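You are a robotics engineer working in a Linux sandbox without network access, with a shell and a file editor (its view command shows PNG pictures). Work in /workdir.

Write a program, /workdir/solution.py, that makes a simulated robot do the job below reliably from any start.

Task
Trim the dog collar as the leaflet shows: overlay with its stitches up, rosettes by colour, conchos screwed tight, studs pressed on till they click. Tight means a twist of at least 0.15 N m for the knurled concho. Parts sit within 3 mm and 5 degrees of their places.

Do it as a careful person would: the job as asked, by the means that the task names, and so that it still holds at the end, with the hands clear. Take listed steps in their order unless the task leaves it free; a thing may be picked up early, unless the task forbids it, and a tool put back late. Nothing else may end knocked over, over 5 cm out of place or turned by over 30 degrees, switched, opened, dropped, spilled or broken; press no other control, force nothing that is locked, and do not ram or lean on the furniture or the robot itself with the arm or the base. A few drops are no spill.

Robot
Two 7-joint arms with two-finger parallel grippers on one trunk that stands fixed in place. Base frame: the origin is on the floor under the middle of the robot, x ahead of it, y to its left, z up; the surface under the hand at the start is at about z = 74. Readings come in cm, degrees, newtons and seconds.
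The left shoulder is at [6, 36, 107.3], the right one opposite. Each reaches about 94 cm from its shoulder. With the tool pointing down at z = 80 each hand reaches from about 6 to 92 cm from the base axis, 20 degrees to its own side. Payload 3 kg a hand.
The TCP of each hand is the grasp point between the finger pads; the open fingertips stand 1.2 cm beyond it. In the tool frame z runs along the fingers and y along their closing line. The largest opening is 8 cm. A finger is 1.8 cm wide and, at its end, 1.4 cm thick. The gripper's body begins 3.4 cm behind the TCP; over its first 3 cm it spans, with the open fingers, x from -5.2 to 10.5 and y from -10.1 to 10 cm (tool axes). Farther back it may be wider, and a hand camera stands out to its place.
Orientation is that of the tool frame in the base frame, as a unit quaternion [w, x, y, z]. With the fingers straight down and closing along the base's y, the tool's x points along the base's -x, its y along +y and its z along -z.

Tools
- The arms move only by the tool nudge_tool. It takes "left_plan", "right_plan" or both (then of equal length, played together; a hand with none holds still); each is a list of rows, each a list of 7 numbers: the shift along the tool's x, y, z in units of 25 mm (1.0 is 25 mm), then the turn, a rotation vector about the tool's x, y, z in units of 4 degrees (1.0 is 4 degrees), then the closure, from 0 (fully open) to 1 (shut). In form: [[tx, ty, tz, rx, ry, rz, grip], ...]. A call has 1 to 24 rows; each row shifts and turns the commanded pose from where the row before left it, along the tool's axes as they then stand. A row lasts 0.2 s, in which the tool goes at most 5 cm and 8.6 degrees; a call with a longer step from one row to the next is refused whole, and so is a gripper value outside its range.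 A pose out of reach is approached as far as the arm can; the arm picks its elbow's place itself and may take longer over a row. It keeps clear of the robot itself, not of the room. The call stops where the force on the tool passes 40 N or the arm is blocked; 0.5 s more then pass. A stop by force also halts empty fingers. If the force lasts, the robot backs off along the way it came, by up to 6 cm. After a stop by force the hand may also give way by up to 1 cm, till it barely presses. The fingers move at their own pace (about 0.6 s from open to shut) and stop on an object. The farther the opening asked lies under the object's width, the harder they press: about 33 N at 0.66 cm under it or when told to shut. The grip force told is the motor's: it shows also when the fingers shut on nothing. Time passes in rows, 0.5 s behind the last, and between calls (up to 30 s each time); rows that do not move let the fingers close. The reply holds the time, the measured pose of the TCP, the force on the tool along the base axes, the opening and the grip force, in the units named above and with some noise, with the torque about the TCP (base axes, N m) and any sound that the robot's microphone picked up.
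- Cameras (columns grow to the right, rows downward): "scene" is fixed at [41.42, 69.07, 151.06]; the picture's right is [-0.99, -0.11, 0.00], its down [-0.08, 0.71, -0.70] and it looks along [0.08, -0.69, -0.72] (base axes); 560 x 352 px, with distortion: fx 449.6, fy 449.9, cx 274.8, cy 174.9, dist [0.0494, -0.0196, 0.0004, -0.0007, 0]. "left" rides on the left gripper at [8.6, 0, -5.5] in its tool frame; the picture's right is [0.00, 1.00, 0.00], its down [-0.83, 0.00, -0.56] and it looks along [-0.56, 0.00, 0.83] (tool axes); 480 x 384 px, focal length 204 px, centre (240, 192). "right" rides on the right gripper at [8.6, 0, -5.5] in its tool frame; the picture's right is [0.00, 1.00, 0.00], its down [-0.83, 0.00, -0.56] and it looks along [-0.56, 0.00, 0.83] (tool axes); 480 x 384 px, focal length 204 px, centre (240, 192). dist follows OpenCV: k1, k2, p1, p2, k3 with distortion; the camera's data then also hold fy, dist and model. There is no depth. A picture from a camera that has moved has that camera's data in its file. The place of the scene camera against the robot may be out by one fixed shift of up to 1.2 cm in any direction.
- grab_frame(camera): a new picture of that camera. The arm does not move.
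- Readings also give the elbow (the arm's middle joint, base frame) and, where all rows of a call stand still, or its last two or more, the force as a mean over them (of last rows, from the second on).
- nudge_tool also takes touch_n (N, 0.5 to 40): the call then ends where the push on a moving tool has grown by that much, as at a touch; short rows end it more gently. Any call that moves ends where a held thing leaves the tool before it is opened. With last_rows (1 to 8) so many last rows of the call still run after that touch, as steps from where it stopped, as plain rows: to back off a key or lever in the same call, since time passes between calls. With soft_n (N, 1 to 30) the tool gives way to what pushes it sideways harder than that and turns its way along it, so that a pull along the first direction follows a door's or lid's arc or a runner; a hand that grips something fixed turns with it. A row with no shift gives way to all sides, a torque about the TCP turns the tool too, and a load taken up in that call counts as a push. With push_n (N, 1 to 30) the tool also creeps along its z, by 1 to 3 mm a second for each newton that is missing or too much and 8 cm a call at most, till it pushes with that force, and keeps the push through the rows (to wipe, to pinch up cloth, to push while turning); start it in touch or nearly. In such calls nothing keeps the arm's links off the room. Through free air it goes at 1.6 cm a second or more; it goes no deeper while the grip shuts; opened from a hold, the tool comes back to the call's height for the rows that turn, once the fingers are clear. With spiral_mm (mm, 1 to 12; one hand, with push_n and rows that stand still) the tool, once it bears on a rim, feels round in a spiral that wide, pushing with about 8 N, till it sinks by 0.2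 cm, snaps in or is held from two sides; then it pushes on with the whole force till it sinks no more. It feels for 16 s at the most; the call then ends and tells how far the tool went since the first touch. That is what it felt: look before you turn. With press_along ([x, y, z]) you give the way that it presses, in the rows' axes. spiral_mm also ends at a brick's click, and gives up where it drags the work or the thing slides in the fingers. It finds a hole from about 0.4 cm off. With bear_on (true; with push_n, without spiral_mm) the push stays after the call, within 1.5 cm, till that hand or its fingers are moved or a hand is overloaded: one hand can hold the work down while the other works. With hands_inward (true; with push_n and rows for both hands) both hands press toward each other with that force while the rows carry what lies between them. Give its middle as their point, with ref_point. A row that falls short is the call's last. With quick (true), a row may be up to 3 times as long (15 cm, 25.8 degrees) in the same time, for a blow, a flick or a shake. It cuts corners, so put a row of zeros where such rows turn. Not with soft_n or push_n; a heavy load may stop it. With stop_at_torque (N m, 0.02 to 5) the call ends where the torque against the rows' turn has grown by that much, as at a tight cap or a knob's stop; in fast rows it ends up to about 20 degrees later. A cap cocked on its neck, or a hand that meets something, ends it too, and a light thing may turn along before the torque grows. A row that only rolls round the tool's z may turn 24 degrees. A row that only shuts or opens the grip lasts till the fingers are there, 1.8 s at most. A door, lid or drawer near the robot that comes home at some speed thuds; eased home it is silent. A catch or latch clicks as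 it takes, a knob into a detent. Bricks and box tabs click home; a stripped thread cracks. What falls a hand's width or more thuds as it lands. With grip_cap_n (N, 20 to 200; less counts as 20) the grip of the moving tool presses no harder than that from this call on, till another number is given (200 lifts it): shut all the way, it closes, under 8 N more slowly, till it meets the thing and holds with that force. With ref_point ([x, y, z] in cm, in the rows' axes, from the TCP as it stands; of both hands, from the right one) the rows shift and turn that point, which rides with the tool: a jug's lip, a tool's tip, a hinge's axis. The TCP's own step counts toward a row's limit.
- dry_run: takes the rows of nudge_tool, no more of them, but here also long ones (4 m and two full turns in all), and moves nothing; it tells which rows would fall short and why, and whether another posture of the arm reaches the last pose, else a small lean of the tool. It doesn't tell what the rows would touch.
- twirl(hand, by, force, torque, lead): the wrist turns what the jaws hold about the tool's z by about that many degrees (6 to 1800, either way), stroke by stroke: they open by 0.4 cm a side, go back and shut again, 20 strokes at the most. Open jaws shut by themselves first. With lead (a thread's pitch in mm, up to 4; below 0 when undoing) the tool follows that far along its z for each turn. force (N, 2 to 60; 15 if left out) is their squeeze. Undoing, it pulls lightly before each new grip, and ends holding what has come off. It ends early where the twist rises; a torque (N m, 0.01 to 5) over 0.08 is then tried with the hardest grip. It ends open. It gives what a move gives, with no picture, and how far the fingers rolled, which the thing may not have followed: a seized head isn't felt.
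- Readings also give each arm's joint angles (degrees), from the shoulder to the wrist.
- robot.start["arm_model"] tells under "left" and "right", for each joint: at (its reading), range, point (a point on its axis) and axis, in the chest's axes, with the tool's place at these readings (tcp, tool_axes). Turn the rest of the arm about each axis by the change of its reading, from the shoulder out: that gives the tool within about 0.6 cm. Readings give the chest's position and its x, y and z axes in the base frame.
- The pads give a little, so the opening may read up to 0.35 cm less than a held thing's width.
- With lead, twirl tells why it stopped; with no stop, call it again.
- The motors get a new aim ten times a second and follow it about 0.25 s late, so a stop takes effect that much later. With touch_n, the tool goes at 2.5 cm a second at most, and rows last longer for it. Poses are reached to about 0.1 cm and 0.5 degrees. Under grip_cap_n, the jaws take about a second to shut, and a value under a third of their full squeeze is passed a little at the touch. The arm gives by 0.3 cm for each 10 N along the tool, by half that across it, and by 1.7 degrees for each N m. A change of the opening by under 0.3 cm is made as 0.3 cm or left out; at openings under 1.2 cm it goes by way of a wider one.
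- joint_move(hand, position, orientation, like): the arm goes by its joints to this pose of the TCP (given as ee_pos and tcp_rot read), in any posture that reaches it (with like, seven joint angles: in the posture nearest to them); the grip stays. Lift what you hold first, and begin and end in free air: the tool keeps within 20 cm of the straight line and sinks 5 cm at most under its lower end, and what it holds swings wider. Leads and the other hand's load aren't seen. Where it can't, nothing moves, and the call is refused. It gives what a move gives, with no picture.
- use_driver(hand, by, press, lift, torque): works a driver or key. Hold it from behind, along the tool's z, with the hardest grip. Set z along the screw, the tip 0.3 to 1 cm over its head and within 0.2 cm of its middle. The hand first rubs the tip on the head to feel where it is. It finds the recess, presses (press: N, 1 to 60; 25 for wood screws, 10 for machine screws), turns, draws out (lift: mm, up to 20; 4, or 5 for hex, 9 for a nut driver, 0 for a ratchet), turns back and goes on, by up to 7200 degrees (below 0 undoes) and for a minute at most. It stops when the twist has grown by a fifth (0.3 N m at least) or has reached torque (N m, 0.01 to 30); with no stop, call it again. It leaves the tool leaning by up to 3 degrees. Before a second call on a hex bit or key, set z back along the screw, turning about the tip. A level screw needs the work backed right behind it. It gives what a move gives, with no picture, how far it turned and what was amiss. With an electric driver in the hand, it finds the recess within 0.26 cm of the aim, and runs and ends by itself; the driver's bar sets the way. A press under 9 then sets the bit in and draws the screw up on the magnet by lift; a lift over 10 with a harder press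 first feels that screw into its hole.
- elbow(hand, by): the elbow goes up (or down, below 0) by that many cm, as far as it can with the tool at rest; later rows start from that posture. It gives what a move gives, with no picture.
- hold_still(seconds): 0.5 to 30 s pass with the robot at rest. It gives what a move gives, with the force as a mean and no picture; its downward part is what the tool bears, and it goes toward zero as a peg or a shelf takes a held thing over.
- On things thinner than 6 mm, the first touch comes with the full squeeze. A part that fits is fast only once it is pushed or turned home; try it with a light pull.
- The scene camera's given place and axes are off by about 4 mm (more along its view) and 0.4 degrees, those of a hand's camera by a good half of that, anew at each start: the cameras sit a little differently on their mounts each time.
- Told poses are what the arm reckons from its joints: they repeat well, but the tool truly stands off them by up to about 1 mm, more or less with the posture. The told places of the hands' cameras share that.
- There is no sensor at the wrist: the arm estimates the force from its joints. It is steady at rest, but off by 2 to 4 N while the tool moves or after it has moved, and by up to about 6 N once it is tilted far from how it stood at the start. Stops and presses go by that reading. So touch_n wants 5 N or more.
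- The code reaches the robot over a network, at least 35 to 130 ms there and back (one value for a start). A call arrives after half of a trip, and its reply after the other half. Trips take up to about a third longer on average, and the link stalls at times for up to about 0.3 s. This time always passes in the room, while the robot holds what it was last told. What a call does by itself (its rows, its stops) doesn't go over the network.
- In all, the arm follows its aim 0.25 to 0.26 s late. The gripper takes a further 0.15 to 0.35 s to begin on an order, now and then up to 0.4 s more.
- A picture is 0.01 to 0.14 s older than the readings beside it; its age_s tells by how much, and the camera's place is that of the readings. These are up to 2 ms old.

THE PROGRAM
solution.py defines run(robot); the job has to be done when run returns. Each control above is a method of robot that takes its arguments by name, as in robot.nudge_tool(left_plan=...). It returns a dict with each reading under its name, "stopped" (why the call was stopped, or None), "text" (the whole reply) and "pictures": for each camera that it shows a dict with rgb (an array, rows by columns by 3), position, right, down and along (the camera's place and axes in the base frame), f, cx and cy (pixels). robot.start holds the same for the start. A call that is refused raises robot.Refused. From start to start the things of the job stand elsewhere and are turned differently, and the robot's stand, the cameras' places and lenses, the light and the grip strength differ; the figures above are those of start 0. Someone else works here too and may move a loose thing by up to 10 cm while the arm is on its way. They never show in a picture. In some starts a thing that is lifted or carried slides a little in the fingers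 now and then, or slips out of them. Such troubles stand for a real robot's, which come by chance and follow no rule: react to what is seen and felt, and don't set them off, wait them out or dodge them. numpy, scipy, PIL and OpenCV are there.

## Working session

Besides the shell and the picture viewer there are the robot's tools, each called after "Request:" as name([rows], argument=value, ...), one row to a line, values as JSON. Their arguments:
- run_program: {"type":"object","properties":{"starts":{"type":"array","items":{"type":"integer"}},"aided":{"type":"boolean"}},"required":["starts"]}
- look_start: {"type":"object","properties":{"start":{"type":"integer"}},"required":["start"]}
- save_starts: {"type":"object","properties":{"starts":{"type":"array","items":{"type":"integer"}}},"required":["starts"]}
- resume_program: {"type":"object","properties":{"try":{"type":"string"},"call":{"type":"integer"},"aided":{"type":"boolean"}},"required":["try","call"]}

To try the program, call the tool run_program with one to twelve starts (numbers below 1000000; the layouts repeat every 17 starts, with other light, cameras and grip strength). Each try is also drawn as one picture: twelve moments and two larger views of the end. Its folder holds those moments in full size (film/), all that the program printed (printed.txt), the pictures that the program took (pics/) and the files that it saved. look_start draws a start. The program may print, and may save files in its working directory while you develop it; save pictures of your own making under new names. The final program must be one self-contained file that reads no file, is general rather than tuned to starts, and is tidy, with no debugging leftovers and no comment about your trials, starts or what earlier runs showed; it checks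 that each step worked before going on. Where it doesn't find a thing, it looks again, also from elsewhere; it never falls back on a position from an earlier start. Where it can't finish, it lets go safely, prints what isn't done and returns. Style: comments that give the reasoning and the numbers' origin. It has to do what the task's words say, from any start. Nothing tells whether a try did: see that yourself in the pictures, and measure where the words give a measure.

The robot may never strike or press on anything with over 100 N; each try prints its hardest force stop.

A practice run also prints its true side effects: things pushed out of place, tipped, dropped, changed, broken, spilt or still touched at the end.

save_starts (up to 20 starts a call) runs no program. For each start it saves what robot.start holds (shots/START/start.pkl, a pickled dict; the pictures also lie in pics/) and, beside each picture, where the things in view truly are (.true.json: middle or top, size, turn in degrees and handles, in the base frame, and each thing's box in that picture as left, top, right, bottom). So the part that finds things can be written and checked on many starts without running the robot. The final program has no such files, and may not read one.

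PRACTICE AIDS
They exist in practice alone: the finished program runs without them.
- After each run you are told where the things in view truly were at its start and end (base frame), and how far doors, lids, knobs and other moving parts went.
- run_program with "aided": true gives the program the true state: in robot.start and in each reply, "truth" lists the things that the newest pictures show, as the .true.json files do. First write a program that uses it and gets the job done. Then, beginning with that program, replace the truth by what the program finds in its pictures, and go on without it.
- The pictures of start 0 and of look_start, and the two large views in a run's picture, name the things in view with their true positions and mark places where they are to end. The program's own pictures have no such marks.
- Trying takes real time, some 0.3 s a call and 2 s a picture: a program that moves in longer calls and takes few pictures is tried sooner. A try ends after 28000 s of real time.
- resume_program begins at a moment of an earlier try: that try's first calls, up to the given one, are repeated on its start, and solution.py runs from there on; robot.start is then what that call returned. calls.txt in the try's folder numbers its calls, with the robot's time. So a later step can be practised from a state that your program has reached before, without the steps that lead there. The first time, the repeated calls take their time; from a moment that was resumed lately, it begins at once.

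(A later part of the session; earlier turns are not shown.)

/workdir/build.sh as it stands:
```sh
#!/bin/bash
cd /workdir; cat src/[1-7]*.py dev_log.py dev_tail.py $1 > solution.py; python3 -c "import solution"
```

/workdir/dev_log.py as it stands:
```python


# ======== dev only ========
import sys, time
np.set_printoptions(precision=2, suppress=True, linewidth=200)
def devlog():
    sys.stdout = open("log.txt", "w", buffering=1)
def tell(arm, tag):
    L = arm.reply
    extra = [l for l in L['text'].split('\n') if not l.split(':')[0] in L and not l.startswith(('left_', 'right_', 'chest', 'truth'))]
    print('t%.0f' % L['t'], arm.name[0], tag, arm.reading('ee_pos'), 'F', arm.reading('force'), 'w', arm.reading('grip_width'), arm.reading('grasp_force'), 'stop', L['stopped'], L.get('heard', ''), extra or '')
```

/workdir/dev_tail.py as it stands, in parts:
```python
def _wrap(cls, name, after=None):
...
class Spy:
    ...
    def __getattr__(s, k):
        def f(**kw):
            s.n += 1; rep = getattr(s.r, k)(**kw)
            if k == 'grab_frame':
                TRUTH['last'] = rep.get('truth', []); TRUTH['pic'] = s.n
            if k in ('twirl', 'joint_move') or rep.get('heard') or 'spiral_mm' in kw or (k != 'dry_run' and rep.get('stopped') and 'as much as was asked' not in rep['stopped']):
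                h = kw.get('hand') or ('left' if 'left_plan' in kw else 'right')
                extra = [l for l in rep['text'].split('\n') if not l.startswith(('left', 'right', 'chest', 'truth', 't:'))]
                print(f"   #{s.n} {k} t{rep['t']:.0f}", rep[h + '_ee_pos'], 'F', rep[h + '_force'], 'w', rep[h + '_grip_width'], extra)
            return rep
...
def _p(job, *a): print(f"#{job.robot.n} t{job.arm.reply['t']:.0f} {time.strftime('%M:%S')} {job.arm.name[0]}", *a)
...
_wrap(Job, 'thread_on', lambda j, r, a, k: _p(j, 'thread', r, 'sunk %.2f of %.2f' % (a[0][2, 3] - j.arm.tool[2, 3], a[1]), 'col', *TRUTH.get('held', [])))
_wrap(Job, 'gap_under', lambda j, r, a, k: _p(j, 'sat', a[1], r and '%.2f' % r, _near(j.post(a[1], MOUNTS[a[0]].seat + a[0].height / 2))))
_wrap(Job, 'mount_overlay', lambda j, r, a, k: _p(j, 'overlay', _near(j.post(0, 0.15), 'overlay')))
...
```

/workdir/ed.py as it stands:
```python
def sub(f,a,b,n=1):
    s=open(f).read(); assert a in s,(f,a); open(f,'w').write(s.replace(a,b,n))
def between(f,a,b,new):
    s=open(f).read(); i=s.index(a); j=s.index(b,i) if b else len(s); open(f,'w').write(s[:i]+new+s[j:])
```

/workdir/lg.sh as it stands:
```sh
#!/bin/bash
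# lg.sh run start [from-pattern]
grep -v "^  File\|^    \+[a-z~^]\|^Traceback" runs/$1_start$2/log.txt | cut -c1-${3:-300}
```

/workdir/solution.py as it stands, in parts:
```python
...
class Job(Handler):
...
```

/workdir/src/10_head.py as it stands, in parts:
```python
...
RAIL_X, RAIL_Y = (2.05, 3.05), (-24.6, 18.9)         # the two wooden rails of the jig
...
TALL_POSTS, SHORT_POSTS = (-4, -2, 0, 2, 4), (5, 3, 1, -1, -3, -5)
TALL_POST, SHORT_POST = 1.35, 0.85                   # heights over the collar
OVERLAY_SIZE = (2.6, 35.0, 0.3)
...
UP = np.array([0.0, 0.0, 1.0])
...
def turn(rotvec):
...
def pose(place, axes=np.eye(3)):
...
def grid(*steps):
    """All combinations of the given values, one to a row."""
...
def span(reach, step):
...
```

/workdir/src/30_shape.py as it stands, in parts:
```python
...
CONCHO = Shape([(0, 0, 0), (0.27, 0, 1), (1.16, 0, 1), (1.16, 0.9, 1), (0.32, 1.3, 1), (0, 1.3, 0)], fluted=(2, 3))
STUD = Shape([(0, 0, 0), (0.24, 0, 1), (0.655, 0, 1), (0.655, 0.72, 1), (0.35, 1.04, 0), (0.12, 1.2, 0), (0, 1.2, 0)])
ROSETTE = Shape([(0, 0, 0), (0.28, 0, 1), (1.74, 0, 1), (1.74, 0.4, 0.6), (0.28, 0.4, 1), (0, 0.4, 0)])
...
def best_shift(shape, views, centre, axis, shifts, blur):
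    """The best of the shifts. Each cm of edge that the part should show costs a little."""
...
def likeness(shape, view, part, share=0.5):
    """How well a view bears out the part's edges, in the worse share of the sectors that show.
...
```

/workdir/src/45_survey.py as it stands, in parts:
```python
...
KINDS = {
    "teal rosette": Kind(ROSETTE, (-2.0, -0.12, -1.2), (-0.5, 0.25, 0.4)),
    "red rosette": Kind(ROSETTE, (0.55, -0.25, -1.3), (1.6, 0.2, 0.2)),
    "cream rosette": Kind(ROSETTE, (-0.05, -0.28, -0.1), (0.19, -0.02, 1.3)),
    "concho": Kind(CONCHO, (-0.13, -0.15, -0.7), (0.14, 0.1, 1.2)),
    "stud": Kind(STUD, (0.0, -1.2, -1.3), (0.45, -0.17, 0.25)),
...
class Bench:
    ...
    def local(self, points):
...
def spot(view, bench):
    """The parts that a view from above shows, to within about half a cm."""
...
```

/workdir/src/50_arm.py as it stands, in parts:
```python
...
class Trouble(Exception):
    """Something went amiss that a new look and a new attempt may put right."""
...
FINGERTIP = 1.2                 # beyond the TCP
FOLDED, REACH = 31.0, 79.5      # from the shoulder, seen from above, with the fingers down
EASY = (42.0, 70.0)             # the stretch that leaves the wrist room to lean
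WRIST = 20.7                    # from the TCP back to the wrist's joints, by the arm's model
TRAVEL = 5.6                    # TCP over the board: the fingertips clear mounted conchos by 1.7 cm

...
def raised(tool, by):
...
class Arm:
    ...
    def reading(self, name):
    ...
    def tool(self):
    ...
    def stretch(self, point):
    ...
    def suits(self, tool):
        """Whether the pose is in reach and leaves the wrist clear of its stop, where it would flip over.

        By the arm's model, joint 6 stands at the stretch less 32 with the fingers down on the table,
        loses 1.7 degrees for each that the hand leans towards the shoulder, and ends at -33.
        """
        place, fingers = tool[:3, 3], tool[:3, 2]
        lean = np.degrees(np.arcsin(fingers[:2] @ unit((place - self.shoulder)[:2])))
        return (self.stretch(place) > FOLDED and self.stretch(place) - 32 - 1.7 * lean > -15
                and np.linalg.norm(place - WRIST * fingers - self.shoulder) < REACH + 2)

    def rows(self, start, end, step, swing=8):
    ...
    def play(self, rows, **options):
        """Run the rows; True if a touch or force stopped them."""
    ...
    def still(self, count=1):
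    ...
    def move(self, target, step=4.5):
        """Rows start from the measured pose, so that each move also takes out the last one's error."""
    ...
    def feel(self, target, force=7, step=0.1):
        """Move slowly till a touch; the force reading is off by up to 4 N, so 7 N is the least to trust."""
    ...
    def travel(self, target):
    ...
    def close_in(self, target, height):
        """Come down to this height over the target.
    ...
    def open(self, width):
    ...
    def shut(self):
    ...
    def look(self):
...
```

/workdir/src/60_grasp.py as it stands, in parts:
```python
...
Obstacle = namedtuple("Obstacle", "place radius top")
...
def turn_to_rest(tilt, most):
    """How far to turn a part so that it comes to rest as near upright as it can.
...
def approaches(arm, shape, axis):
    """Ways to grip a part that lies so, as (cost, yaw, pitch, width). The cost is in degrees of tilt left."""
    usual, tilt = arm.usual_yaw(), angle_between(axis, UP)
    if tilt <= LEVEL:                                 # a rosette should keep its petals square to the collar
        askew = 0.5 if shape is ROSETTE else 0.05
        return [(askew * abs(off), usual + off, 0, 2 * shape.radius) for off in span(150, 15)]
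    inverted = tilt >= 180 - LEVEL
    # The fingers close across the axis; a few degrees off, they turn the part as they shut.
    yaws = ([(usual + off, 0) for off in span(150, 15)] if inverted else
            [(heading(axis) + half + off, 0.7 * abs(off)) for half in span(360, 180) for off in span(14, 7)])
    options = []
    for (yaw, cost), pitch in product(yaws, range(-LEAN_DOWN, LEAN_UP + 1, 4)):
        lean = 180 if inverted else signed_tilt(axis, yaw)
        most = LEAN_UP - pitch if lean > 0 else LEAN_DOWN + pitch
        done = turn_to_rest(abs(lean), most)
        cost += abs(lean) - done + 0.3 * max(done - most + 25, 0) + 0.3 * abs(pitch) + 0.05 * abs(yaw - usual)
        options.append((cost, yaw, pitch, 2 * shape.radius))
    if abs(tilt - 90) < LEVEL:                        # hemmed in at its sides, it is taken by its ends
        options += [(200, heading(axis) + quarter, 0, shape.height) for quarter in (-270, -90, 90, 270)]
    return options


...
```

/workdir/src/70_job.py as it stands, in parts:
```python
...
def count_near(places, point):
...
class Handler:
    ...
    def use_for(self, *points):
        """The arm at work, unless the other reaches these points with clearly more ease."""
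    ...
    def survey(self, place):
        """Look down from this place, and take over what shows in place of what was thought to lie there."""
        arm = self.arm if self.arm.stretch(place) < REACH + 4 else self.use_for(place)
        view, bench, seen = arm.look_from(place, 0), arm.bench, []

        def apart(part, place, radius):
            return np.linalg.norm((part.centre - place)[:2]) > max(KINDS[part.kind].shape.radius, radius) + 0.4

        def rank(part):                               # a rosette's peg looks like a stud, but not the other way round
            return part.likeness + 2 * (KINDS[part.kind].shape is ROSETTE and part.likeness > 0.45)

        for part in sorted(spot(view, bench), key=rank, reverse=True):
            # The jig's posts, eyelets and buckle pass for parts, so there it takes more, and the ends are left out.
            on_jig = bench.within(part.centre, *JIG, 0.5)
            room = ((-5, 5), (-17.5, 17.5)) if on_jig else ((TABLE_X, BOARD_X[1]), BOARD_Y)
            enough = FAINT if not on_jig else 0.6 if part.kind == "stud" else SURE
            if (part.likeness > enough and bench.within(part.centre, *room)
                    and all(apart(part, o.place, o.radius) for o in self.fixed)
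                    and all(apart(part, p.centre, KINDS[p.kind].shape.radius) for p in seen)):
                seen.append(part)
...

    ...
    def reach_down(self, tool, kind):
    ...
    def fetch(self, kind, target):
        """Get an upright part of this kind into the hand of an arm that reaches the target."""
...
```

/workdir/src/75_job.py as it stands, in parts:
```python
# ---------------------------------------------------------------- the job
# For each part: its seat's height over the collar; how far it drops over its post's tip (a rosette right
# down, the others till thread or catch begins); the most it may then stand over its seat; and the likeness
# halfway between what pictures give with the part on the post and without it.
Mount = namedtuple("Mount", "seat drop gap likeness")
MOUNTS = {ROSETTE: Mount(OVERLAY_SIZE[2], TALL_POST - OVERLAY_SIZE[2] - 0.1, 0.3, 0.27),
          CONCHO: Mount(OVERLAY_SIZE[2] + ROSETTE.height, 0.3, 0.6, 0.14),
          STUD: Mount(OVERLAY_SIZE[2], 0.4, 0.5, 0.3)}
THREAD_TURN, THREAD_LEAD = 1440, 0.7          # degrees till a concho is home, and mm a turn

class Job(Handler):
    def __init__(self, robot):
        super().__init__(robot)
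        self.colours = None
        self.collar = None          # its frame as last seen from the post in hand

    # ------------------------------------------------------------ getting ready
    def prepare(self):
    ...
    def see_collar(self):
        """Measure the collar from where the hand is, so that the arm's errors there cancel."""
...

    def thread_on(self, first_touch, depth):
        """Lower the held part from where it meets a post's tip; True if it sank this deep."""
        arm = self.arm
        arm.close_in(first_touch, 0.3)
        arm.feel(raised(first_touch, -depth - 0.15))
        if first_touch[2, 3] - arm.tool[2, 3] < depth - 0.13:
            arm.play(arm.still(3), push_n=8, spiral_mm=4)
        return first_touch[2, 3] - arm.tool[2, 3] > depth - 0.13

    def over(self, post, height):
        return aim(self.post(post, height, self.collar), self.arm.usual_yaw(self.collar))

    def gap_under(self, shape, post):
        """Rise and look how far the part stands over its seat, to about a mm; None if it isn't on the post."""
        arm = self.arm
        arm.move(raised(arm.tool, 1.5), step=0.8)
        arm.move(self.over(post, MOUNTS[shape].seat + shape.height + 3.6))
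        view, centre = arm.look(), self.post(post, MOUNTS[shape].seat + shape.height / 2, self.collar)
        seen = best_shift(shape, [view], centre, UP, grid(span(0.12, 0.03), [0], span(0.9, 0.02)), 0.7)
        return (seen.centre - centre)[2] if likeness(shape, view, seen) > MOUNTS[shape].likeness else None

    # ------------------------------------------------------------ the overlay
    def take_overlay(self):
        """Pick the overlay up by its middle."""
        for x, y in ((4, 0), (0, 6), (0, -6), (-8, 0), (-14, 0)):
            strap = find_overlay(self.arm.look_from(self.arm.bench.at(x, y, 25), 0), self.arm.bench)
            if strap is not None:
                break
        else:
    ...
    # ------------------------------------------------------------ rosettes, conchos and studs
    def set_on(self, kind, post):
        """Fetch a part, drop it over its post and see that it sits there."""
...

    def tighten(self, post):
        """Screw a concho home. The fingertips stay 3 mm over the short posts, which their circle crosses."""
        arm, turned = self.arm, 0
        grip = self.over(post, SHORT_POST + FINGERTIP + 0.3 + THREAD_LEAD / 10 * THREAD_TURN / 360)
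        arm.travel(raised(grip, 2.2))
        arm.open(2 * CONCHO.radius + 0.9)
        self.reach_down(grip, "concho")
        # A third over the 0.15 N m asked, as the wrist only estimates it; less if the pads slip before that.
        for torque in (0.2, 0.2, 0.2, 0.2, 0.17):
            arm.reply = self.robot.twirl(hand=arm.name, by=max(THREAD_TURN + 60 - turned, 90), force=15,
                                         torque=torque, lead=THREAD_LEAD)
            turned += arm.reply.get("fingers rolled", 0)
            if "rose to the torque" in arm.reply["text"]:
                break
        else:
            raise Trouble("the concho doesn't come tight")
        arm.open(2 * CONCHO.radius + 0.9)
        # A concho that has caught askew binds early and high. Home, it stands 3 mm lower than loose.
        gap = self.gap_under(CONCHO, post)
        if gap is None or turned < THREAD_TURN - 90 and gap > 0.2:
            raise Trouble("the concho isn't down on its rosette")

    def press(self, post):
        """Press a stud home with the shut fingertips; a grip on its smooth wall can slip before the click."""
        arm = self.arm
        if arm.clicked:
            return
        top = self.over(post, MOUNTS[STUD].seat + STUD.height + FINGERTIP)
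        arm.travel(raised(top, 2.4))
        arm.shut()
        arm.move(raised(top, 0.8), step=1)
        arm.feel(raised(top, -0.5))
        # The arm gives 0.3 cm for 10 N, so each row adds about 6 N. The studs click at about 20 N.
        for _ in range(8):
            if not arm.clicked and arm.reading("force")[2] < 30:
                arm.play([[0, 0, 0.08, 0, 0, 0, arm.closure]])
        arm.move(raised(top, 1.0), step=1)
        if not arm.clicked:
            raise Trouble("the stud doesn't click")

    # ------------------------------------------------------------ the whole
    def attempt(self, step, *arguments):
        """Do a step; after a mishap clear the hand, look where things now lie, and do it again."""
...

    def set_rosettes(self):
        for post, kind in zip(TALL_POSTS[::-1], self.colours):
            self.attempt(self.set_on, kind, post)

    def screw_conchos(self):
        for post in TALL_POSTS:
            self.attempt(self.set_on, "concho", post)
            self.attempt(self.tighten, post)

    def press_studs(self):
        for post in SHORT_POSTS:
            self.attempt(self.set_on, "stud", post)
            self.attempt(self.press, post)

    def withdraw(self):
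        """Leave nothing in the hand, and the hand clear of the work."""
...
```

```bash
cd /workdir && python3 - <<'E'
from ed import *
f='src/50_arm.py'
sub(f,'''WRIST = 20.7                    # from the TCP back to the wrist's joints, by the arm's model
''','''# By the arm's model, the wrist's joints lie so far behind and beside the TCP, and at most so far from the shoulder.
WRIST_BEHIND, WRIST_BESIDE, ARM_LENGTH = 20.7, 8.8, 71.9
''')
sub(f,'''        loses 1.7 degrees for each that the hand leans towards the shoulder, and ends at -33.
        """''','''        loses 1.7 degrees for each that the hand leans towards the shoulder, and ends at -33.
        A leaning hand needs some reach to spare, to rise and come upright again.
        """''')
sub(f,'''        return (self.stretch(place) > FOLDED and self.stretch(place) - 32 - 1.7 * lean > -15
                and np.linalg.norm(place - WRIST * fingers - self.shoulder) < REACH + 2)
''','''        out = place - self.shoulder
        length = np.hypot(out @ fingers - WRIST_BEHIND, np.linalg.norm(np.cross(out, fingers)) - WRIST_BESIDE)
        return (self.stretch(place) > FOLDED and self.stretch(place) - 32 - 1.7 * lean > -15
                and length < ARM_LENGTH + 0.3 - 5 * np.hypot(*fingers[:2]))
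''')
f='src/60_grasp.py'
sub(f,'''        done = turn_to_rest(abs(lean), most)
''','''        done = turn_to_rest(abs(lean), most - 3)      # with a little to spare for the measured poses
''')
f='src/70_job.py'
sub(f,'''        for part in sorted(spot(view, bench), key=rank, reverse=True):
''','''        for part in sorted(spot(view, bench), key=rank, reverse=True):
            if KINDS[part.kind].shape is not ROSETTE and bench.local(part.centre)[0] > RAIL_X[1]:
                part = part._replace(likeness=0.6 * part.likeness)          # there the rests and pegs look like metal parts
''')
f='src/75_job.py'
between(f,'# For each part','THREAD_TURN','''# For each part: its seat's height over the collar; how far it drops over its post's tip (a rosette right
# down, the others till thread or catch begins); the most it may then stand over its seat; and the likeness
# halfway between what pictures give with the part on the post and without it.
Mount = namedtuple("Mount", "seat drop gap likeness")
MOUNTS = {ROSETTE: Mount(OVERLAY_SIZE[2], TALL_POST - OVERLAY_SIZE[2] - 0.1, 0.3, 0.37),
          CONCHO: Mount(OVERLAY_SIZE[2] + ROSETTE.height, 0.3, 0.6, 0.28),
          STUD: Mount(OVERLAY_SIZE[2], 0.4, 0.5, 0.47)}
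''')
sub(f,'''        self.collar = None          # its frame as last seen from the post in hand
''','''        self.collar = None          # its frame as last seen from the post in hand
        self.lowered = None         # the kind and post of a part that may already be on
''')
between(f,'    def thread_on','    def over(','''    def thread_on(self, first_touch, depth):
        """Lower the held part from where it meets a post's tip; True if it sank about this deep."""
        arm = self.arm

        def sunk():
            return first_touch[2, 3] - arm.tool[2, 3]

        arm.close_in(first_touch, 0.3)
        arm.feel(raised(first_touch, -depth - 0.15))
        if -0.35 < sunk() < depth - 0.13:             # any higher, it stands on something other than the tip
            arm.play(arm.still(3), push_n=8, spiral_mm=4)
        return sunk() > max(depth - 0.2, depth / 2)   # the part's height in the fingers is known to 0.15

''')
between(f,'    def gap_under','    # ------------------------------------------------------------ the overlay','''    def gap_under(self, shape, post):
        """Rise and look how far the part stands over its seat, to about a mm; None if it isn't on the post."""
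        arm, mount = self.arm, MOUNTS[shape]
        centre = self.post(post, mount.seat + shape.height / 2, self.collar)
        arm.move(raised(arm.tool, 1.5), step=0.8)
        for swing in (0, 45, -45):                    # from some sides a shiny wall only mirrors its ground
            arm.travel(self.over(post, mount.seat + shape.height + 3.6) @ pose((0, 0, 0), turn(swing * UP)))
            view = arm.look()
            shifts = grid([0], span(0.12, 0.03), span(0.9, 0.02)) @ arm.tool[:3, :3].T
            seen = best_shift(shape, [view], centre, UP, shifts, 0.7)
            gap = (seen.centre - centre)[2]
            if likeness(shape, view, seen, share=1) > mount.likeness and -0.45 < gap < mount.gap:
                return gap
        return None

''')
between(f,'    def set_on','    def tighten','''    def mount(self, kind, post):
        """Bring a part onto its post, unless an earlier attempt has left one there, and fasten it."""
        shape = KINDS[kind].shape
        if self.lowered != (kind, post) or not self.still_on(shape, post):
            self.set_on(kind, post)
        if shape is CONCHO:
            self.tighten(post)
        if shape is STUD:
            self.press(post)
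        centre = self.post(post, MOUNTS[shape].seat + shape.height / 2)
        self.fixed.append(Obstacle(centre, shape.radius, centre[2] + shape.height / 2))
        self.loose = [part for part in self.loose if not count_near([centre], part.centre)]

    def hover(self, post, height, offset=np.eye(4)):
        self.collar = self.arm.bench.collar
        self.arm.travel(self.over(post, height) @ offset)
        self.see_collar()

    def still_on(self, shape, post):
        self.use_for(self.post(post)).open(8)
        self.hover(post, TRAVEL)
        return self.gap_under(shape, post) is not None

    def set_on(self, kind, post):
        """Fetch a part, drop it over its post and see that it sits there."""
        self.fetch(kind, self.post(post))
        arm, shape = self.arm, KINDS[kind].shape
        tip, offset = (SHORT_POST if post % 2 else TALL_POST) + shape.height / 2, pose(-arm.held.centre)
        self.hover(post, tip + 2.0, offset)
        self.lowered = kind, post
        for each in self.arms:
            each.clicked = False
        if not self.thread_on(self.over(post, tip) @ offset, MOUNTS[shape].drop):
            raise Trouble(f"the {kind} doesn't go on its post")
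        arm.open(2 * shape.radius + 0.9)
        if self.gap_under(shape, post) is None and not arm.clicked:
            raise Trouble(f"the {kind} doesn't sit on its post")

    def vacant(self, kind):
        """The fingers have the last word: where they find no part, the next attempt fetches one."""
        self.lowered = None
        return Trouble(f"the fingers find no {kind} on the post")

''')
between(f,'    def tighten','    # ------------------------------------------------------------ the whole','''    def tighten(self, post):
        """Screw a concho home. The fingertips stay 2 mm over the short posts, which their circle crosses."""
        arm, turned = self.arm, 0
        grip = self.over(post, SHORT_POST + FINGERTIP + 0.2 + THREAD_LEAD / 10 * THREAD_TURN / 360)
        arm.travel(raised(grip, 2.2))
        arm.open(2 * CONCHO.radius + 0.9)
        self.reach_down(grip, "concho")
        arm.shut()
        if arm.reading("grip_width") < CONCHO.radius:
            raise self.vacant("concho")
        # A third over the 0.15 N m asked, as the wrist only estimates it; less if the pads slip before that.
        for torque in (0.2, 0.2, 0.2, 0.2, 0.17):
            arm.reply = self.robot.twirl(hand=arm.name, by=max(THREAD_TURN + 60 - turned, 90), force=15,
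                                         torque=torque, lead=THREAD_LEAD)
            turned += arm.reply.get("fingers rolled", 0)
            if "rose to the torque" in arm.reply["text"]:
                break
        else:
            raise Trouble("the concho doesn't come tight")
        arm.open(2 * CONCHO.radius + 0.9)
        # A concho that has caught askew binds early and high. Home, it stands 3 mm lower than loose.
        gap = self.gap_under(CONCHO, post)
        if turned < THREAD_TURN - 90 and (gap is None or gap > 0.2):
            raise Trouble("the concho isn't down on its rosette")

    def press(self, post):
        """Press a stud home with the shut fingertips; a grip on its smooth wall can slip before the click."""
        arm = self.arm
        if any(each.clicked for each in self.arms):
            return
        top = self.over(post, MOUNTS[STUD].seat + STUD.height + FINGERTIP)
        arm.travel(raised(top, 2.4))
        arm.shut()
        arm.move(raised(top, 0.8), step=1)
        if not arm.feel(raised(top, -0.5)) and arm.tool[2, 3] < top[2, 3] - 0.35 and not arm.clicked:
            raise self.vacant("stud")
        # The arm gives 0.3 cm for 10 N, so each row adds about 6 N. The studs click at about 20 N.
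        for _ in range(8):
            if not arm.clicked and arm.reading("force")[2] < 30:
                arm.play([[0, 0, 0.08, 0, 0, 0, arm.closure]])
        arm.move(raised(top, 1.0), step=1)
        if not arm.clicked:
            raise Trouble("the stud doesn't click")

''')
between(f,'    def set_rosettes','    def withdraw','''    def set_rosettes(self):
        for post, kind in zip(TALL_POSTS[::-1], self.colours):
            self.attempt(self.mount, kind, post)

    def screw_conchos(self):
        for post in TALL_POSTS:
            self.attempt(self.mount, "concho", post)

    def press_studs(self):
        for post in SHORT_POSTS:
            self.attempt(self.mount, "stud", post)

''')
E
grep -n "fingers rolled" -r runs/01[03]*/log.txt | head -3 | cut -c1-600; grep -n "twirl" runs/013_start0/log.txt | head -4 | cut -c1-500
```

```text
runs/013_start0/log.txt:43:   #332 twirl t430 [56.94, -11.3, 78.15] F [-1.2, -0.6, -1.8] w 3.49 ['fingers rolled: 720.0', 'strokes: 6']
runs/013_start0/log.txt:44:   #333 twirl t487 [56.99, -11.31, 78.03] F [-0.5, 0.1, -2.6] w 3.46 ['fingers rolled: 720.0', 'strokes: 7']
runs/013_start0/log.txt:45:   #334 twirl t499 [56.94, -11.36, 78.04] F [-0.5, 0.2, -1.7] w 3.49 ['fingers rolled: 2.0', 'strokes: 2', 'stopped: the twist at the wrist rose to the torque asked for']
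43:   #332 twirl t430 [56.94, -11.3, 78.15] F [-1.2, -0.6, -1.8] w 3.49 ['fingers rolled: 720.0', 'strokes: 6']
44:   #333 twirl t487 [56.99, -11.31, 78.03] F [-0.5, 0.1, -2.6] w 3.46 ['fingers rolled: 720.0', 'strokes: 7']
45:   #334 twirl t499 [56.94, -11.36, 78.04] F [-0.5, 0.2, -1.7] w 3.49 ['fingers rolled: 2.0', 'strokes: 2', 'stopped: the twist at the wrist rose to the torque asked for']
51:   #365 twirl t581 [56.95, -4.85, 78.16] F [0.2, 1.0, -1.1] w 3.67 ['fingers rolled: 720.0', 'strokes: 6']
```

```bash
cd /workdir && python3 - <<'E'
from ed import *
f='dev_tail.py'
sub(f,'''_wrap(Job, 'gap_under', lambda j, r, a, k: _p(j, 'sat', a[1], r and '%.2f' % r, ''','''LIK = []
_lik = likeness
def likeness(*a, **k):
    r = _lik(*a, **k); LIK.append(round(float(r), 2)); return r
_gu = Job.gap_under
def _gu2(self, *a):
    LIK.clear(); return _gu(self, *a)
Job.gap_under = _gu2
_wrap(Job, 'gap_under', lambda j, r, a, k: _p(j, 'sat', a[1], r and '%.2f' % r, LIK, ''')
sub(f,'''                print(f"   #{s.n} {k}''','''                if k == 'twirl': extra.append(rep.get('fingers rolled', 'NOKEY'))
                print(f"   #{s.n} {k}''')
E
cat > xb.py <<'E'
_mount = Job.mount
SEEN = set()
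def _m2(self, kind, post):
    if (kind, post) not in SEEN and post in (4, -2, 3, -1, -5):
        SEEN.add((kind, post)); print('BARE', kind); self.still_on(KINDS[kind].shape, post)
    return _mount(self, kind, post)
Job.mount = _m2
E
./build.sh xb.py && python3 -m pyflakes solution.py 2>/dev/null | head
```

```text
(no output)
```

Request:
run_program(starts=[35,38,50,41], aided=true)

```text
start 35: the program ran to its end; ended at 1642 s after 1018 calls; force stops 0; side effects: none; picture: runs/017_start35/film.png
truly, at the start (base frame, cm): overlay strap middle [69.7, 1.5, 76.3], turned -90.0 degrees; teal leather rosette middle [64.0, 23.5, 76.4], turned -90.0 degrees; red leather rosette middle [64.0, -12.5, 76.4], turned -90.0 degrees; cream leather rosette middle [64.0, -20.5, 76.4], turned -90.0 degrees; red leather rosette middle [64.0, 15.5, 76.4], turned -90.0 degrees; teal leather rosette middle [64.0, 7.5, 76.4], turned -90.0 degrees; knurled concho middle [46.0, 22.2, 76.1], turned -18.0 degrees; knurled concho middle [48.8, 15.8, 76.1], turned 44.0 degrees; knurled concho middle [49.1, 6.9, 76.1], turned -148.0 degrees; knurled concho middle [40.4, 19.4, 76.1], turned -84.0 degrees; knurled concho middle [37.4, 13.4, 75.3], turned 52.0 degrees; brass stud middle [51.7, -3.7, 76.0], turned -87.0 degrees; brass stud middle [47.5, -12.1, 76.0], turned -59.0 degrees; brass stud middle [52.1, -16.7, 76.0], turned 99.0 degrees; brass stud middle [41.4, -4.5, 76.0], turned 90.0 degrees; brass stud middle [44.5, -11.5, 76.0], turned 90.0 degrees
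truly, at the end (base frame, cm): overlay strap middle [57.0, 1.4, 76.0], turned -90.0 degrees; teal leather rosette middle [57.1, -11.3, 76.4], turned -89.0 degrees; red leather rosette middle [57.0, -5.0, 76.4], turned -90.0 degrees; cream leather rosette middle [57.0, 1.5, 76.4], turned -65.0 degrees; red leather rosette middle [57.1, 7.8, 76.4], turned -91.0 degrees; teal leather rosette middle [57.0, 14.2, 76.4], turned -90.0 degrees; knurled concho middle [57.0, 1.5, 77.3], turned -32.0 degrees; knurled concho middle [57.0, -4.9, 77.3], turned 32.0 degrees; knurled concho middle [57.0, -11.3, 77.3], turned -159.0 degrees; knurled concho middle [57.0, 7.9, 77.3], turned -97.0 degrees; knurled concho middle [57.0, 14.3, 77.3], turned 32.0 degrees; brass stud middle [57.0, -8.1, 76.8], turned 90.0 degrees; brass stud middle [57.0, -14.5, 76.8], turned -60.0 degrees; yellow duster middle [71.2, 55.9, 76.3], its own corners [[82.1, 58.5, 74.2], [72.7, 56.9, 74.0], [63.5, 46.8, 74.1], [73.2, 58.8, 80.2]], 20% lying open
1641.8

start 38: the program ran to its end; ended at 1479 s after 960 calls; force stops 0; side effects: none; picture: runs/017_start38/film.png
truly, at the start (base frame, cm): overlay strap middle [79.7, -3.5, 76.3], turned -90.0 degrees; teal leather rosette middle [74.0, 18.5, 76.4], turned -90.0 degrees; red leather rosette middle [74.0, -17.5, 76.4], turned -90.0 degrees; cream leather rosette middle [74.0, -25.5, 76.4], turned -90.0 degrees; red leather rosette middle [74.0, 10.5, 76.4], turned -90.0 degrees; teal leather rosette middle [74.0, 2.5, 76.4], turned -90.0 degrees; knurled concho middle [60.0, 18.5, 76.1], turned 90.0 degrees; knurled concho middle [60.0, 12.5, 76.1], turned 90.0 degrees; knurled concho middle [60.3, -1.7, 76.1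], turned 6.0 degrees; knurled concho middle [53.4, 9.5, 76.1], turned -151.0 degrees; knurled concho middle [57.8, 5.3, 76.1], turned -29.0 degrees; brass stud middle [61.4, -13.0, 76.0], turned -103.0 degrees; brass stud middle [60.0, -16.5, 76.0], turned 90.0 degrees; brass stud middle [60.3, -20.2, 76.0], turned -169.0 degrees; brass stud middle [56.5, -13.9, 76.0], turned -92.0 degrees; brass stud middle [55.7, -18.2, 76.0], turned -2.0 degrees
truly, at the end (base frame, cm): overlay strap middle [67.0, -3.5, 76.0], turned -90.0 degrees; teal leather rosette middle [67.0, -16.3, 76.4], turned -90.0 degrees; red leather rosette middle [67.0, -9.8, 76.4], turned -90.0 degrees; cream leather rosette middle [67.0, -3.5, 76.4], turned -90.0 degrees; red leather rosette middle [67.1, 2.9, 76.4], turned -93.0 degrees; teal leather rosette middle [67.0, 9.3, 76.4], turned -88.0 degrees; knurled concho middle [67.0, 2.9, 77.3], turned 79.0 degrees; knurled concho middle [67.0, -3.5, 77.3], turned 79.0 degrees; knurled concho middle [67.0, -16.3, 77.3], turned 46.0 degrees; knurled concho middle [67.0, 9.3, 77.3], turned -168.0 degrees; knurled concho middle [67.0, -9.9, 77.3], turned -34.0 degrees; brass stud middle [67.1, 12.5, 76.8], turned -26.0 degrees; brass stud middle [67.0, -0.3, 76.8], turned 90.0 degrees; brass stud middle [67.0, -6.7, 76.8], turned -169.0 degrees; brass stud middle [67.0, 6.1, 76.8], turned -93.0 degrees; brass stud middle [67.0, -13.1, 76.8], turned -2.0 degrees
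1478.9

start 50: the program ran to its end; ended at 1450 s after 928 calls; force stops 0; side effects: none; picture: runs/017_start50/film.png
truly, at the start (base frame, cm): overlay strap middle [59.7, 1.5, 76.3], turned -90.0 degrees; teal leather rosette middle [54.0, 23.5, 76.4], turned -90.0 degrees; red leather rosette middle [54.0, -12.5, 76.4], turned -90.0 degrees; cream leather rosette middle [54.0, -20.5, 76.4], turned -90.0 degrees; red leather rosette middle [54.0, 15.5, 76.4], turned -90.0 degrees; teal leather rosette middle [54.0, 7.5, 76.4], turned -90.0 degrees; knurled concho middle [41.0, 22.5, 76.1], turned 108.0 degrees; knurled concho middle [40.0, 17.5, 76.1], turned 90.0 degrees; knurled concho middle [39.6, 3.8, 76.1], turned 22.0 degrees; knurled concho middle [32.3, 20.1, 76.1], turned 73.0 degrees; knurled concho middle [30.9, 9.1, 76.1], turned 49.0 degrees; brass stud middle [42.0, -3.0, 76.0], turned 119.0 degrees; brass stud middle [40.0, -11.5, 76.0], turned 90.0 degrees; brass stud middle [40.0, -16.5, 76.0], turned 90.0 degrees; brass stud middle [36.5, -5.0, 76.0], turned 130.0 degrees; brass stud middle [36.2, -11.7, 76.0], turned 157.0 degrees
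truly, at the end (base frame, cm): overlay strap middle [47.1, 1.5, 76.0], turned -90.0 degrees; teal leather rosette middle [47.0, -11.2, 76.4], turned -113.0 degrees; red leather rosette middle [47.1, -4.9, 76.4], turned -90.0 degrees; cream leather rosette middle [47.1, 1.6, 76.4], turned -90.0 degrees; red leather rosette middle [47.1, 7.9, 76.4], turned -90.0 degrees; teal leather rosette middle [47.1, 14.3, 76.4], turned -90.0 degrees; knurled concho middle [47.0, 7.9, 77.3], turned 155.0 degrees; knurled concho middle [47.0, 1.5, 77.3], turned 77.0 degrees; knurled concho middle [47.0, -11.3, 77.3], turned 13.0 degrees; knurled concho middle [47.0, 14.3, 77.3], turned 53.0 degrees; knurled concho middle [47.0, -4.9, 77.3], turned 39.0 degrees; brass stud middle [47.0, 17.5, 76.8], turned -154.0 degrees; brass stud middle [47.0, 4.7, 76.8], turned 136.0 degrees; brass stud middle [47.0, -8.1, 76.8], turned 90.0 degrees; brass stud middle [47.0, 11.1, 76.8], turned 129.0 degrees; brass stud middle [47.0, -1.7, 76.8], turned 156.0 degrees
1450.2

start 41: the program ran to its end; ended at 1329 s after 857 calls; force stops 3, the hardest at 40 N; side effects: collar stud3 on the floor; collar rosette3 is still touched; collar concho3 is still touched; picture: runs/017_start41/film.png
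truly, at the start (base frame, cm): overlay strap middle [69.7, 6.5, 76.3], turned -90.0 degrees; teal leather rosette middle [64.0, 28.5, 76.4], turned -90.0 degrees; red leather rosette middle [64.0, -7.5, 76.4], turned -90.0 degrees; cream leather rosette middle [64.0, -15.5, 76.4], turned -90.0 degrees; red leather rosette middle [64.0, 20.5, 76.4], turned -90.0 degrees; teal leather rosette middle [64.0, 12.5, 76.4], turned -90.0 degrees; knurled concho middle [46.8, 28.7, 76.1], turned 11.0 degrees; knurled concho middle [48.8, 20.9, 76.1], turned 17.0 degrees; knurled concho middle [50.9, 14.9, 76.1], turned 104.0 degrees; knurled concho middle [39.1, 21.2, 76.1], turned -57.0 degrees; knurled concho middle [43.4, 13.3, 76.1], turned -51.0 degrees; brass stud middle [50.6, 2.3, 76.0], turned -97.0 degrees; brass stud middle [50.0, -6.5, 76.0], turned 90.0 degrees; brass stud middle [51.5, -12.2, 76.0], turned 23.0 degrees; brass stud middle [37.8, 0.9, 74.6], turned -134.0 degrees; brass stud middle [44.5, -6.5, 76.0], turned 90.0 degrees
truly, at the end (base frame, cm): overlay strap middle [48.7, 4.6, 77.3], turned -97.0 degrees; teal leather rosette middle [47.1, -8.2, 77.6], turned -97.0 degrees; red leather rosette middle [47.9, -1.7, 77.6], turned -98.0 degrees; cream leather rosette middle [48.7, 4.6, 77.6], turned -97.0 degrees; red leather rosette middle [49.6, 10.9, 77.7], turned -98.0 degrees; teal leather rosette middle [50.4, 17.3, 77.7], turned -99.0 degrees; knurled concho middle [48.8, 4.6, 78.5], turned -11.0 degrees; knurled concho middle [49.8, 18.0, 76.1], turned 4.0 degrees; knurled concho middle [47.1, -8.1, 78.4], turned 150.0 degrees; knurled concho middle [49.6, 10.9, 78.6], turned -68.0 degrees; knurled concho middle [47.9, -1.8, 78.5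], turned -69.0 degrees; brass stud middle [49.0, -3.3, 76.0], turned 91.0 degrees; brass stud middle [35.9, -9.7, 74.6], turned 133.0 degrees; collar board middle [54.3, 9.8, 75.3], turned -89.0 degrees; dog collar middle [48.7, 4.0, 77.5], turned -98.0 degrees; collar leaflet middle [88.7, -5.1, 87.3], turned -95.0 degrees
1329.0
```

```bash
cd /workdir; ./lg.sh 017 41 260 | grep -v " loose " | sed -n '6,200p' | grep -v "inspect .*rosette\|pick \[" | head -90
```

```text
#105 t130 39:26 l overlay TRUE overlay  d=[-0.11 -0.   -0.06] tilt 0 yaw -90.0
BARE teal rosette
#124 t147 39:47 l sat 4 None [0.18, 0.35, 0.25] TRUE red leat d=[ 6.88  1.2  -0.01] tilt 0 yaw -90.0
   #155 nudge_tool t180 [56.91, 19.26, 77.35] F [0.6, -2.0, -0.1] w 3.46 ['the left tool went since the first touch: [-0.18, 0.02, 0.01]', 'stopped in row 3 (left hand): it sank and bears again, or is held from two sides; the commanded pose is now the measured
#155 t180 41:02 l thread True sunk 1.06 of 0.95 col [-0.01 -0.04  0.01] TRUE teal lea d=[-0.06 -0.12 -0.01] tilt 0 yaw -90.0
#162 t186 41:10 l sat 4 -0.04 [0.76] TRUE teal lea d=[-0.22 -0.1  -0.01] tilt 0 yaw -90.0
#192 t214 41:47 l thread True sunk 1.07 of 0.95 col [-0.03 -0.08  0.  ] TRUE red leat d=[-0.11 -0.    0.03] tilt 1 yaw -90.0
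#199 t219 41:53 l sat 2 -0.04 [0.64] TRUE red leat d=[-0.12 -0.1  -0.01] tilt 0 yaw -90.0
#231 t255 42:35 r thread True sunk 1.06 of 0.95 col [ 0.   -0.04  0.02] TRUE cream le d=[0.07 0.02 0.06] tilt 1 yaw -91.0
#238 t261 42:46 r sat 0 -0.04 [0.85] TRUE cream le d=[ 0.11 -0.04  0.05] tilt 0 yaw -90.0
BARE red rosette
#258 t278 43:11 r sat -2 None [0.16, 0.37, 0.38] TRUE cream le d=[0.11 6.36 0.04] tilt 0 yaw -90.0
#288 t306 43:57 r thread True sunk 1.02 of 0.95 col [ 0.   -0.02 -0.01] TRUE red leat d=[ 0.11 -0.07  0.08] tilt 1 yaw -91.0
#295 t312 44:05 r sat -2 -0.04 [0.76] TRUE red leat d=[ 0.11 -0.04  0.04] tilt 0 yaw -90.0
#327 t349 44:53 l thread True sunk 1.05 of 0.95 col [-0.01 -0.02 -0.01] TRUE teal lea d=[-0.12 -0.04  0.01] tilt 1 yaw -90.0
#334 t355 45:05 l sat -4 0.02 [0.77] TRUE teal lea d=[-0.1  -0.1  -0.01] tilt 0 yaw -90.0
#344 t362 45:14 l inspect concho [51.01 14.92 76.11] tilt 0 hd 0 [0.74 0.47 0.34] TRUE knurled  d=[-0.11 -0.02 -0.01] tilt 0 yaw 104.0
#364 t385 45:45 l thread True sunk 0.32 of 0.30 col [-0.01  0.    0.02] TRUE knurled  d=[-0.09 -0.03 -0.01] tilt 0 yaw 163.0
#370 t389 45:52 l sat -4 0.36 [0.73] TRUE knurled  d=[-0.1  -0.    0.34] tilt 0 yaw 160.0
   #378 twirl t459 [57.02, -6.27, 78.29] F [-0.2, -1.0, 0.1] w 3.46 ['fingers rolled: 1070.0', 'strokes: 7', 1070.0]
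   #379 twirl t502 [56.97, -6.25, 78.23] F [-0.8, -1.8, -1.6] w 3.46 ['fingers rolled: 364.0', 'strokes: 5', 'stopped: the twist at the wrist rose to the torque asked for', 364.0]
#385 t507 51:53 l sat -4 -0.04 [0.75] TRUE knurled  d=[-0.1   0.1   0.04] tilt 0 yaw 158.0
BARE concho
#399 t520 52:08 l sat -2 None [0.14, 0.18, 0.18] TRUE red leat d=[-0.11  0.1  -0.86] tilt 0 yaw -90.0
Once more: no concho lies where one was seen.
#432 t555 52:54 l inspect concho [43.49 13.3  76.11] tilt 0 hd 0 [0.79 0.57 0.55] TRUE knurled  d=[-0.09 -0.   -0.01] tilt 0 yaw -51.0
#452 t576 53:32 l thread True sunk 0.30 of 0.30 col [-0.02  0.06  0.02] TRUE knurled  d=[-0.09 -0.01 -0.05] tilt 0 yaw -52.0
#458 t580 53:39 l sat -2 0.40 [0.7] TRUE knurled  d=[-0.11 -0.    0.34] tilt 0 yaw -51.0
   #466 twirl t652 [56.96, 0.15, 78.1] F [-1.6, -2.9, -0.6] w 3.6 ['fingers rolled: 1070.0', 'strokes: 7', 1070.0]
   #467 twirl t699 [56.98, 0.11, 78.12] F [-0.1, -2.8, -1.9] w 3.67 ['fingers rolled: 418.0', 'strokes: 5', 'stopped: the twist at the wrist rose to the torque asked for', 418.0]
#473 t703 59:29 l sat -2 0.0 [0.67] TRUE knurled  d=[-0.11  0.1   0.04] tilt 0 yaw -61.0
#482 t710 59:37 l inspect concho [46.9  28.68 76.11] tilt 0 hd 0 [0.51 0.59 0.38] TRUE knurled  d=[-0.1   0.02 -0.01] tilt 0 yaw 11.0
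#502 t731 00:07 l thread True sunk 0.31 of 0.30 col [-0.03  0.02  0.01] TRUE knurled  d=[-0.11  0.06 -0.07] tilt 0 yaw 11.0
#508 t736 00:14 l sat 0 0.28 [0.56] TRUE knurled  d=[-0.11  0.1   0.34] tilt 0 yaw 11.0
   #516 twirl t805 [56.92, 6.59, 78.24] F [-3.4, -2.2, -0.2] w 3.57 ['fingers rolled: 1070.0', 'strokes: 7', 1070.0]
   #517 twirl t850 [56.97, 6.54, 78.3] F [-2.4, -2.2, 1.2] w 3.46 ['fingers rolled: 399.0', 'strokes: 5', 'stopped: the twist at the wrist rose to the torque asked for', 399.0]
#523 t855 05:42 l sat 0 -0.02 [0.77] TRUE knurled  d=[-0.21 -0.    0.04] tilt 0 yaw -3.0
#534 t870 05:58 r inspect concho [38.96 21.18 76.05] tilt 0 hd 0 [0.99 0.44 0.5 ] TRUE knurled  d=[0.14 0.02 0.05] tilt 0 yaw -57.0
#554 t892 06:27 r thread True sunk 0.33 of 0.30 col [-0.06 -0.01  0.02] TRUE knurled  d=[0.16 0.09 0.06] tilt 0 yaw -57.0
#560 t896 06:33 r sat 2 0.34 [0.43] TRUE knurled  d=[0.12 0.06 0.41] tilt 0 yaw -58.0
   #568 twirl t966 [57.01, 12.87, 78.25] F [-0.1, 0.1, 1.0] w 3.57 ['fingers rolled: 1070.0', 'strokes: 7', 1070.0]
   #569 twirl t1010 [56.99, 12.84, 78.15] F [1.2, -0.5, 1.2] w 3.46 ['fingers rolled: 364.0', 'strokes: 5', 'stopped: the twist at the wrist rose to the torque asked for', 364.0]
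#575 t1014 11:41 r sat 2 -0.08 [0.38] TRUE knurled  d=[ 0.12 -0.04  0.11] tilt 0 yaw -65.0
BARE concho
#591 t1033 12:04 l sat 4 None [0.18, 0.17, 0.19] TRUE teal lea d=[-0.12 -0.   -0.86] tilt 0 yaw -91.0
#616 t1064 12:44 l inspect concho [57.15 12.88 77.29] tilt 0 hd 0 [0.58 0.53 0.44 0.39 0.61 0.51] TRUE knurled  d=[-0.15  0.02  0.01] tilt 0 yaw -65.0
Once more: the collar's stitches aren't where they were.
   #636 nudge_tool t1086 [49.45, 21.56, 78.76] F [0.7, 1.0, 26.3] w 2.2 ['heard: thud, thud']
#640 t1092 13:48 l put_down [49.63 21.53 78.24] pitch 0 j56 [-19.8, 21.8]
#664 t1121 14:21 l inspect concho [50.   21.48 77.99] tilt 13 hd 10 [0.8  0.5  0.53 0.56 0.36 0.29] TRUE knurled  d=[-0.1   0.02  0.01] tilt 14 yaw -65.0
Once more: the fingers met something at the concho.
#687 t1152 15:08 l inspect concho [50.02 21.57 78.03] tilt 0 hd 0 [0.73 0.21 0.24] TRUE knurled  d=[-0.12 -0.07 -0.03] tilt 14 yaw -65.0
Once more: the fingers met something at the concho.
#709 t1177 15:43 l inspect concho [50.64 15.2  77.97] tilt 0 hd 0 [0.39 0.18 0.32] TRUE knurled  d=[-0.14  0.   -0.07] tilt 13 yaw 3.0
Once more: the collar's stitches aren't where they were.
#732 t1202 16:40 l put_down [45.18  9.43 78.08] pitch 1 j56 [-42.6, 27.5]
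#746 t1217 16:56 l inspect concho [49.94 17.96 76.11] tilt 0 hd 0 [0.63 0.43 0.52] TRUE knurled  d=[-0.14  0.04 -0.01] tilt 0 yaw 4.0
Once more: the fingers met something at the concho.
#769 t1240 17:25 l inspect concho [49.96 18.   76.11] tilt 0 hd 0 [0.71 0.56 0.57] TRUE knurled  d=[-0.16 -0.   -0.01] tilt 0 yaw 4.0
Once more: the fingers met something at the concho.
#792 t1265 18:01 l inspect concho [45.02 15.82 77.92] tilt 0 hd 0 [1.14 0.49 0.51] TRUE knurled  d=[-0.12 -0.02 -0.02] tilt 2 yaw -73.0
Once more: the collar's stitches aren't where they were.
#815 t1288 18:59 l put_down [43.63 15.47 77.24] pitch -0 j56 [-48.9, 23.0]
#829 t1304 19:14 l inspect concho [43.64 15.46 77.33] tilt 0 hd 0 [0.99 0.46 0.44] TRUE knurled  d=[-0.14  0.04 -0.03] tilt 0 yaw -68.0
Once more: the collar's stitches aren't where they were.
   #848 nudge_tool t1322 [49.7, 10.94, 79.11] F [-2.1, -2.9, 2.1] w 2.17 ['stops so far: 1, the hardest at 40 N', 'stopped in row 2 (left hand): the force on the tool passed its limit at 40 N (the readings are from after the stop); the commanded pose is now th
Once more: the left arm was stopped: stopped in row 2 (left hand): the force on the tool passed its limit at 40 N (the readings are from after the stop); the commanded pose is now the measured one.
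   #853 nudge_tool t1326 [49.67, 10.95, 79.14] F [-1.7, -2.5, -0.7] w 2.17 ['stops so far: 2, the hardest at 40 N', 'stopped in row 2 (left hand): the force on the tool passed its limit at 40 N (the readings are from after the stop); the commanded pose is now 
Once more: the left arm was stopped: stopped in row 2 (left hand): the force on the tool passed its limit at 40 N (the readings are from after the stop); the commanded pose is now the measured one.
<run_path>.Stuck: the left arm was stopped: stopped in row 2 (left hand): the force on the tool passed its limit at 40 N (the readings are from after the stop); the commanded pose is now the measured one

   #857 nudge_tool t1329 [49.64, 10.85, 79.14] F [-2.5, -1.5, -0.2] w 2.17 ['stops so far: 3, the hardest at 40 N', 'stopped in row 2 (left hand): the force on the tool passed its limit at 40 N (the readings are from after the stop); the commanded pose is now 
The hand couldn't be taken clear: the left arm was stopped: stopped in row 2 (left hand): the force on the tool passed its limit at 40 N (the readings are from after the stop); the commanded pose is now the measured one.
```

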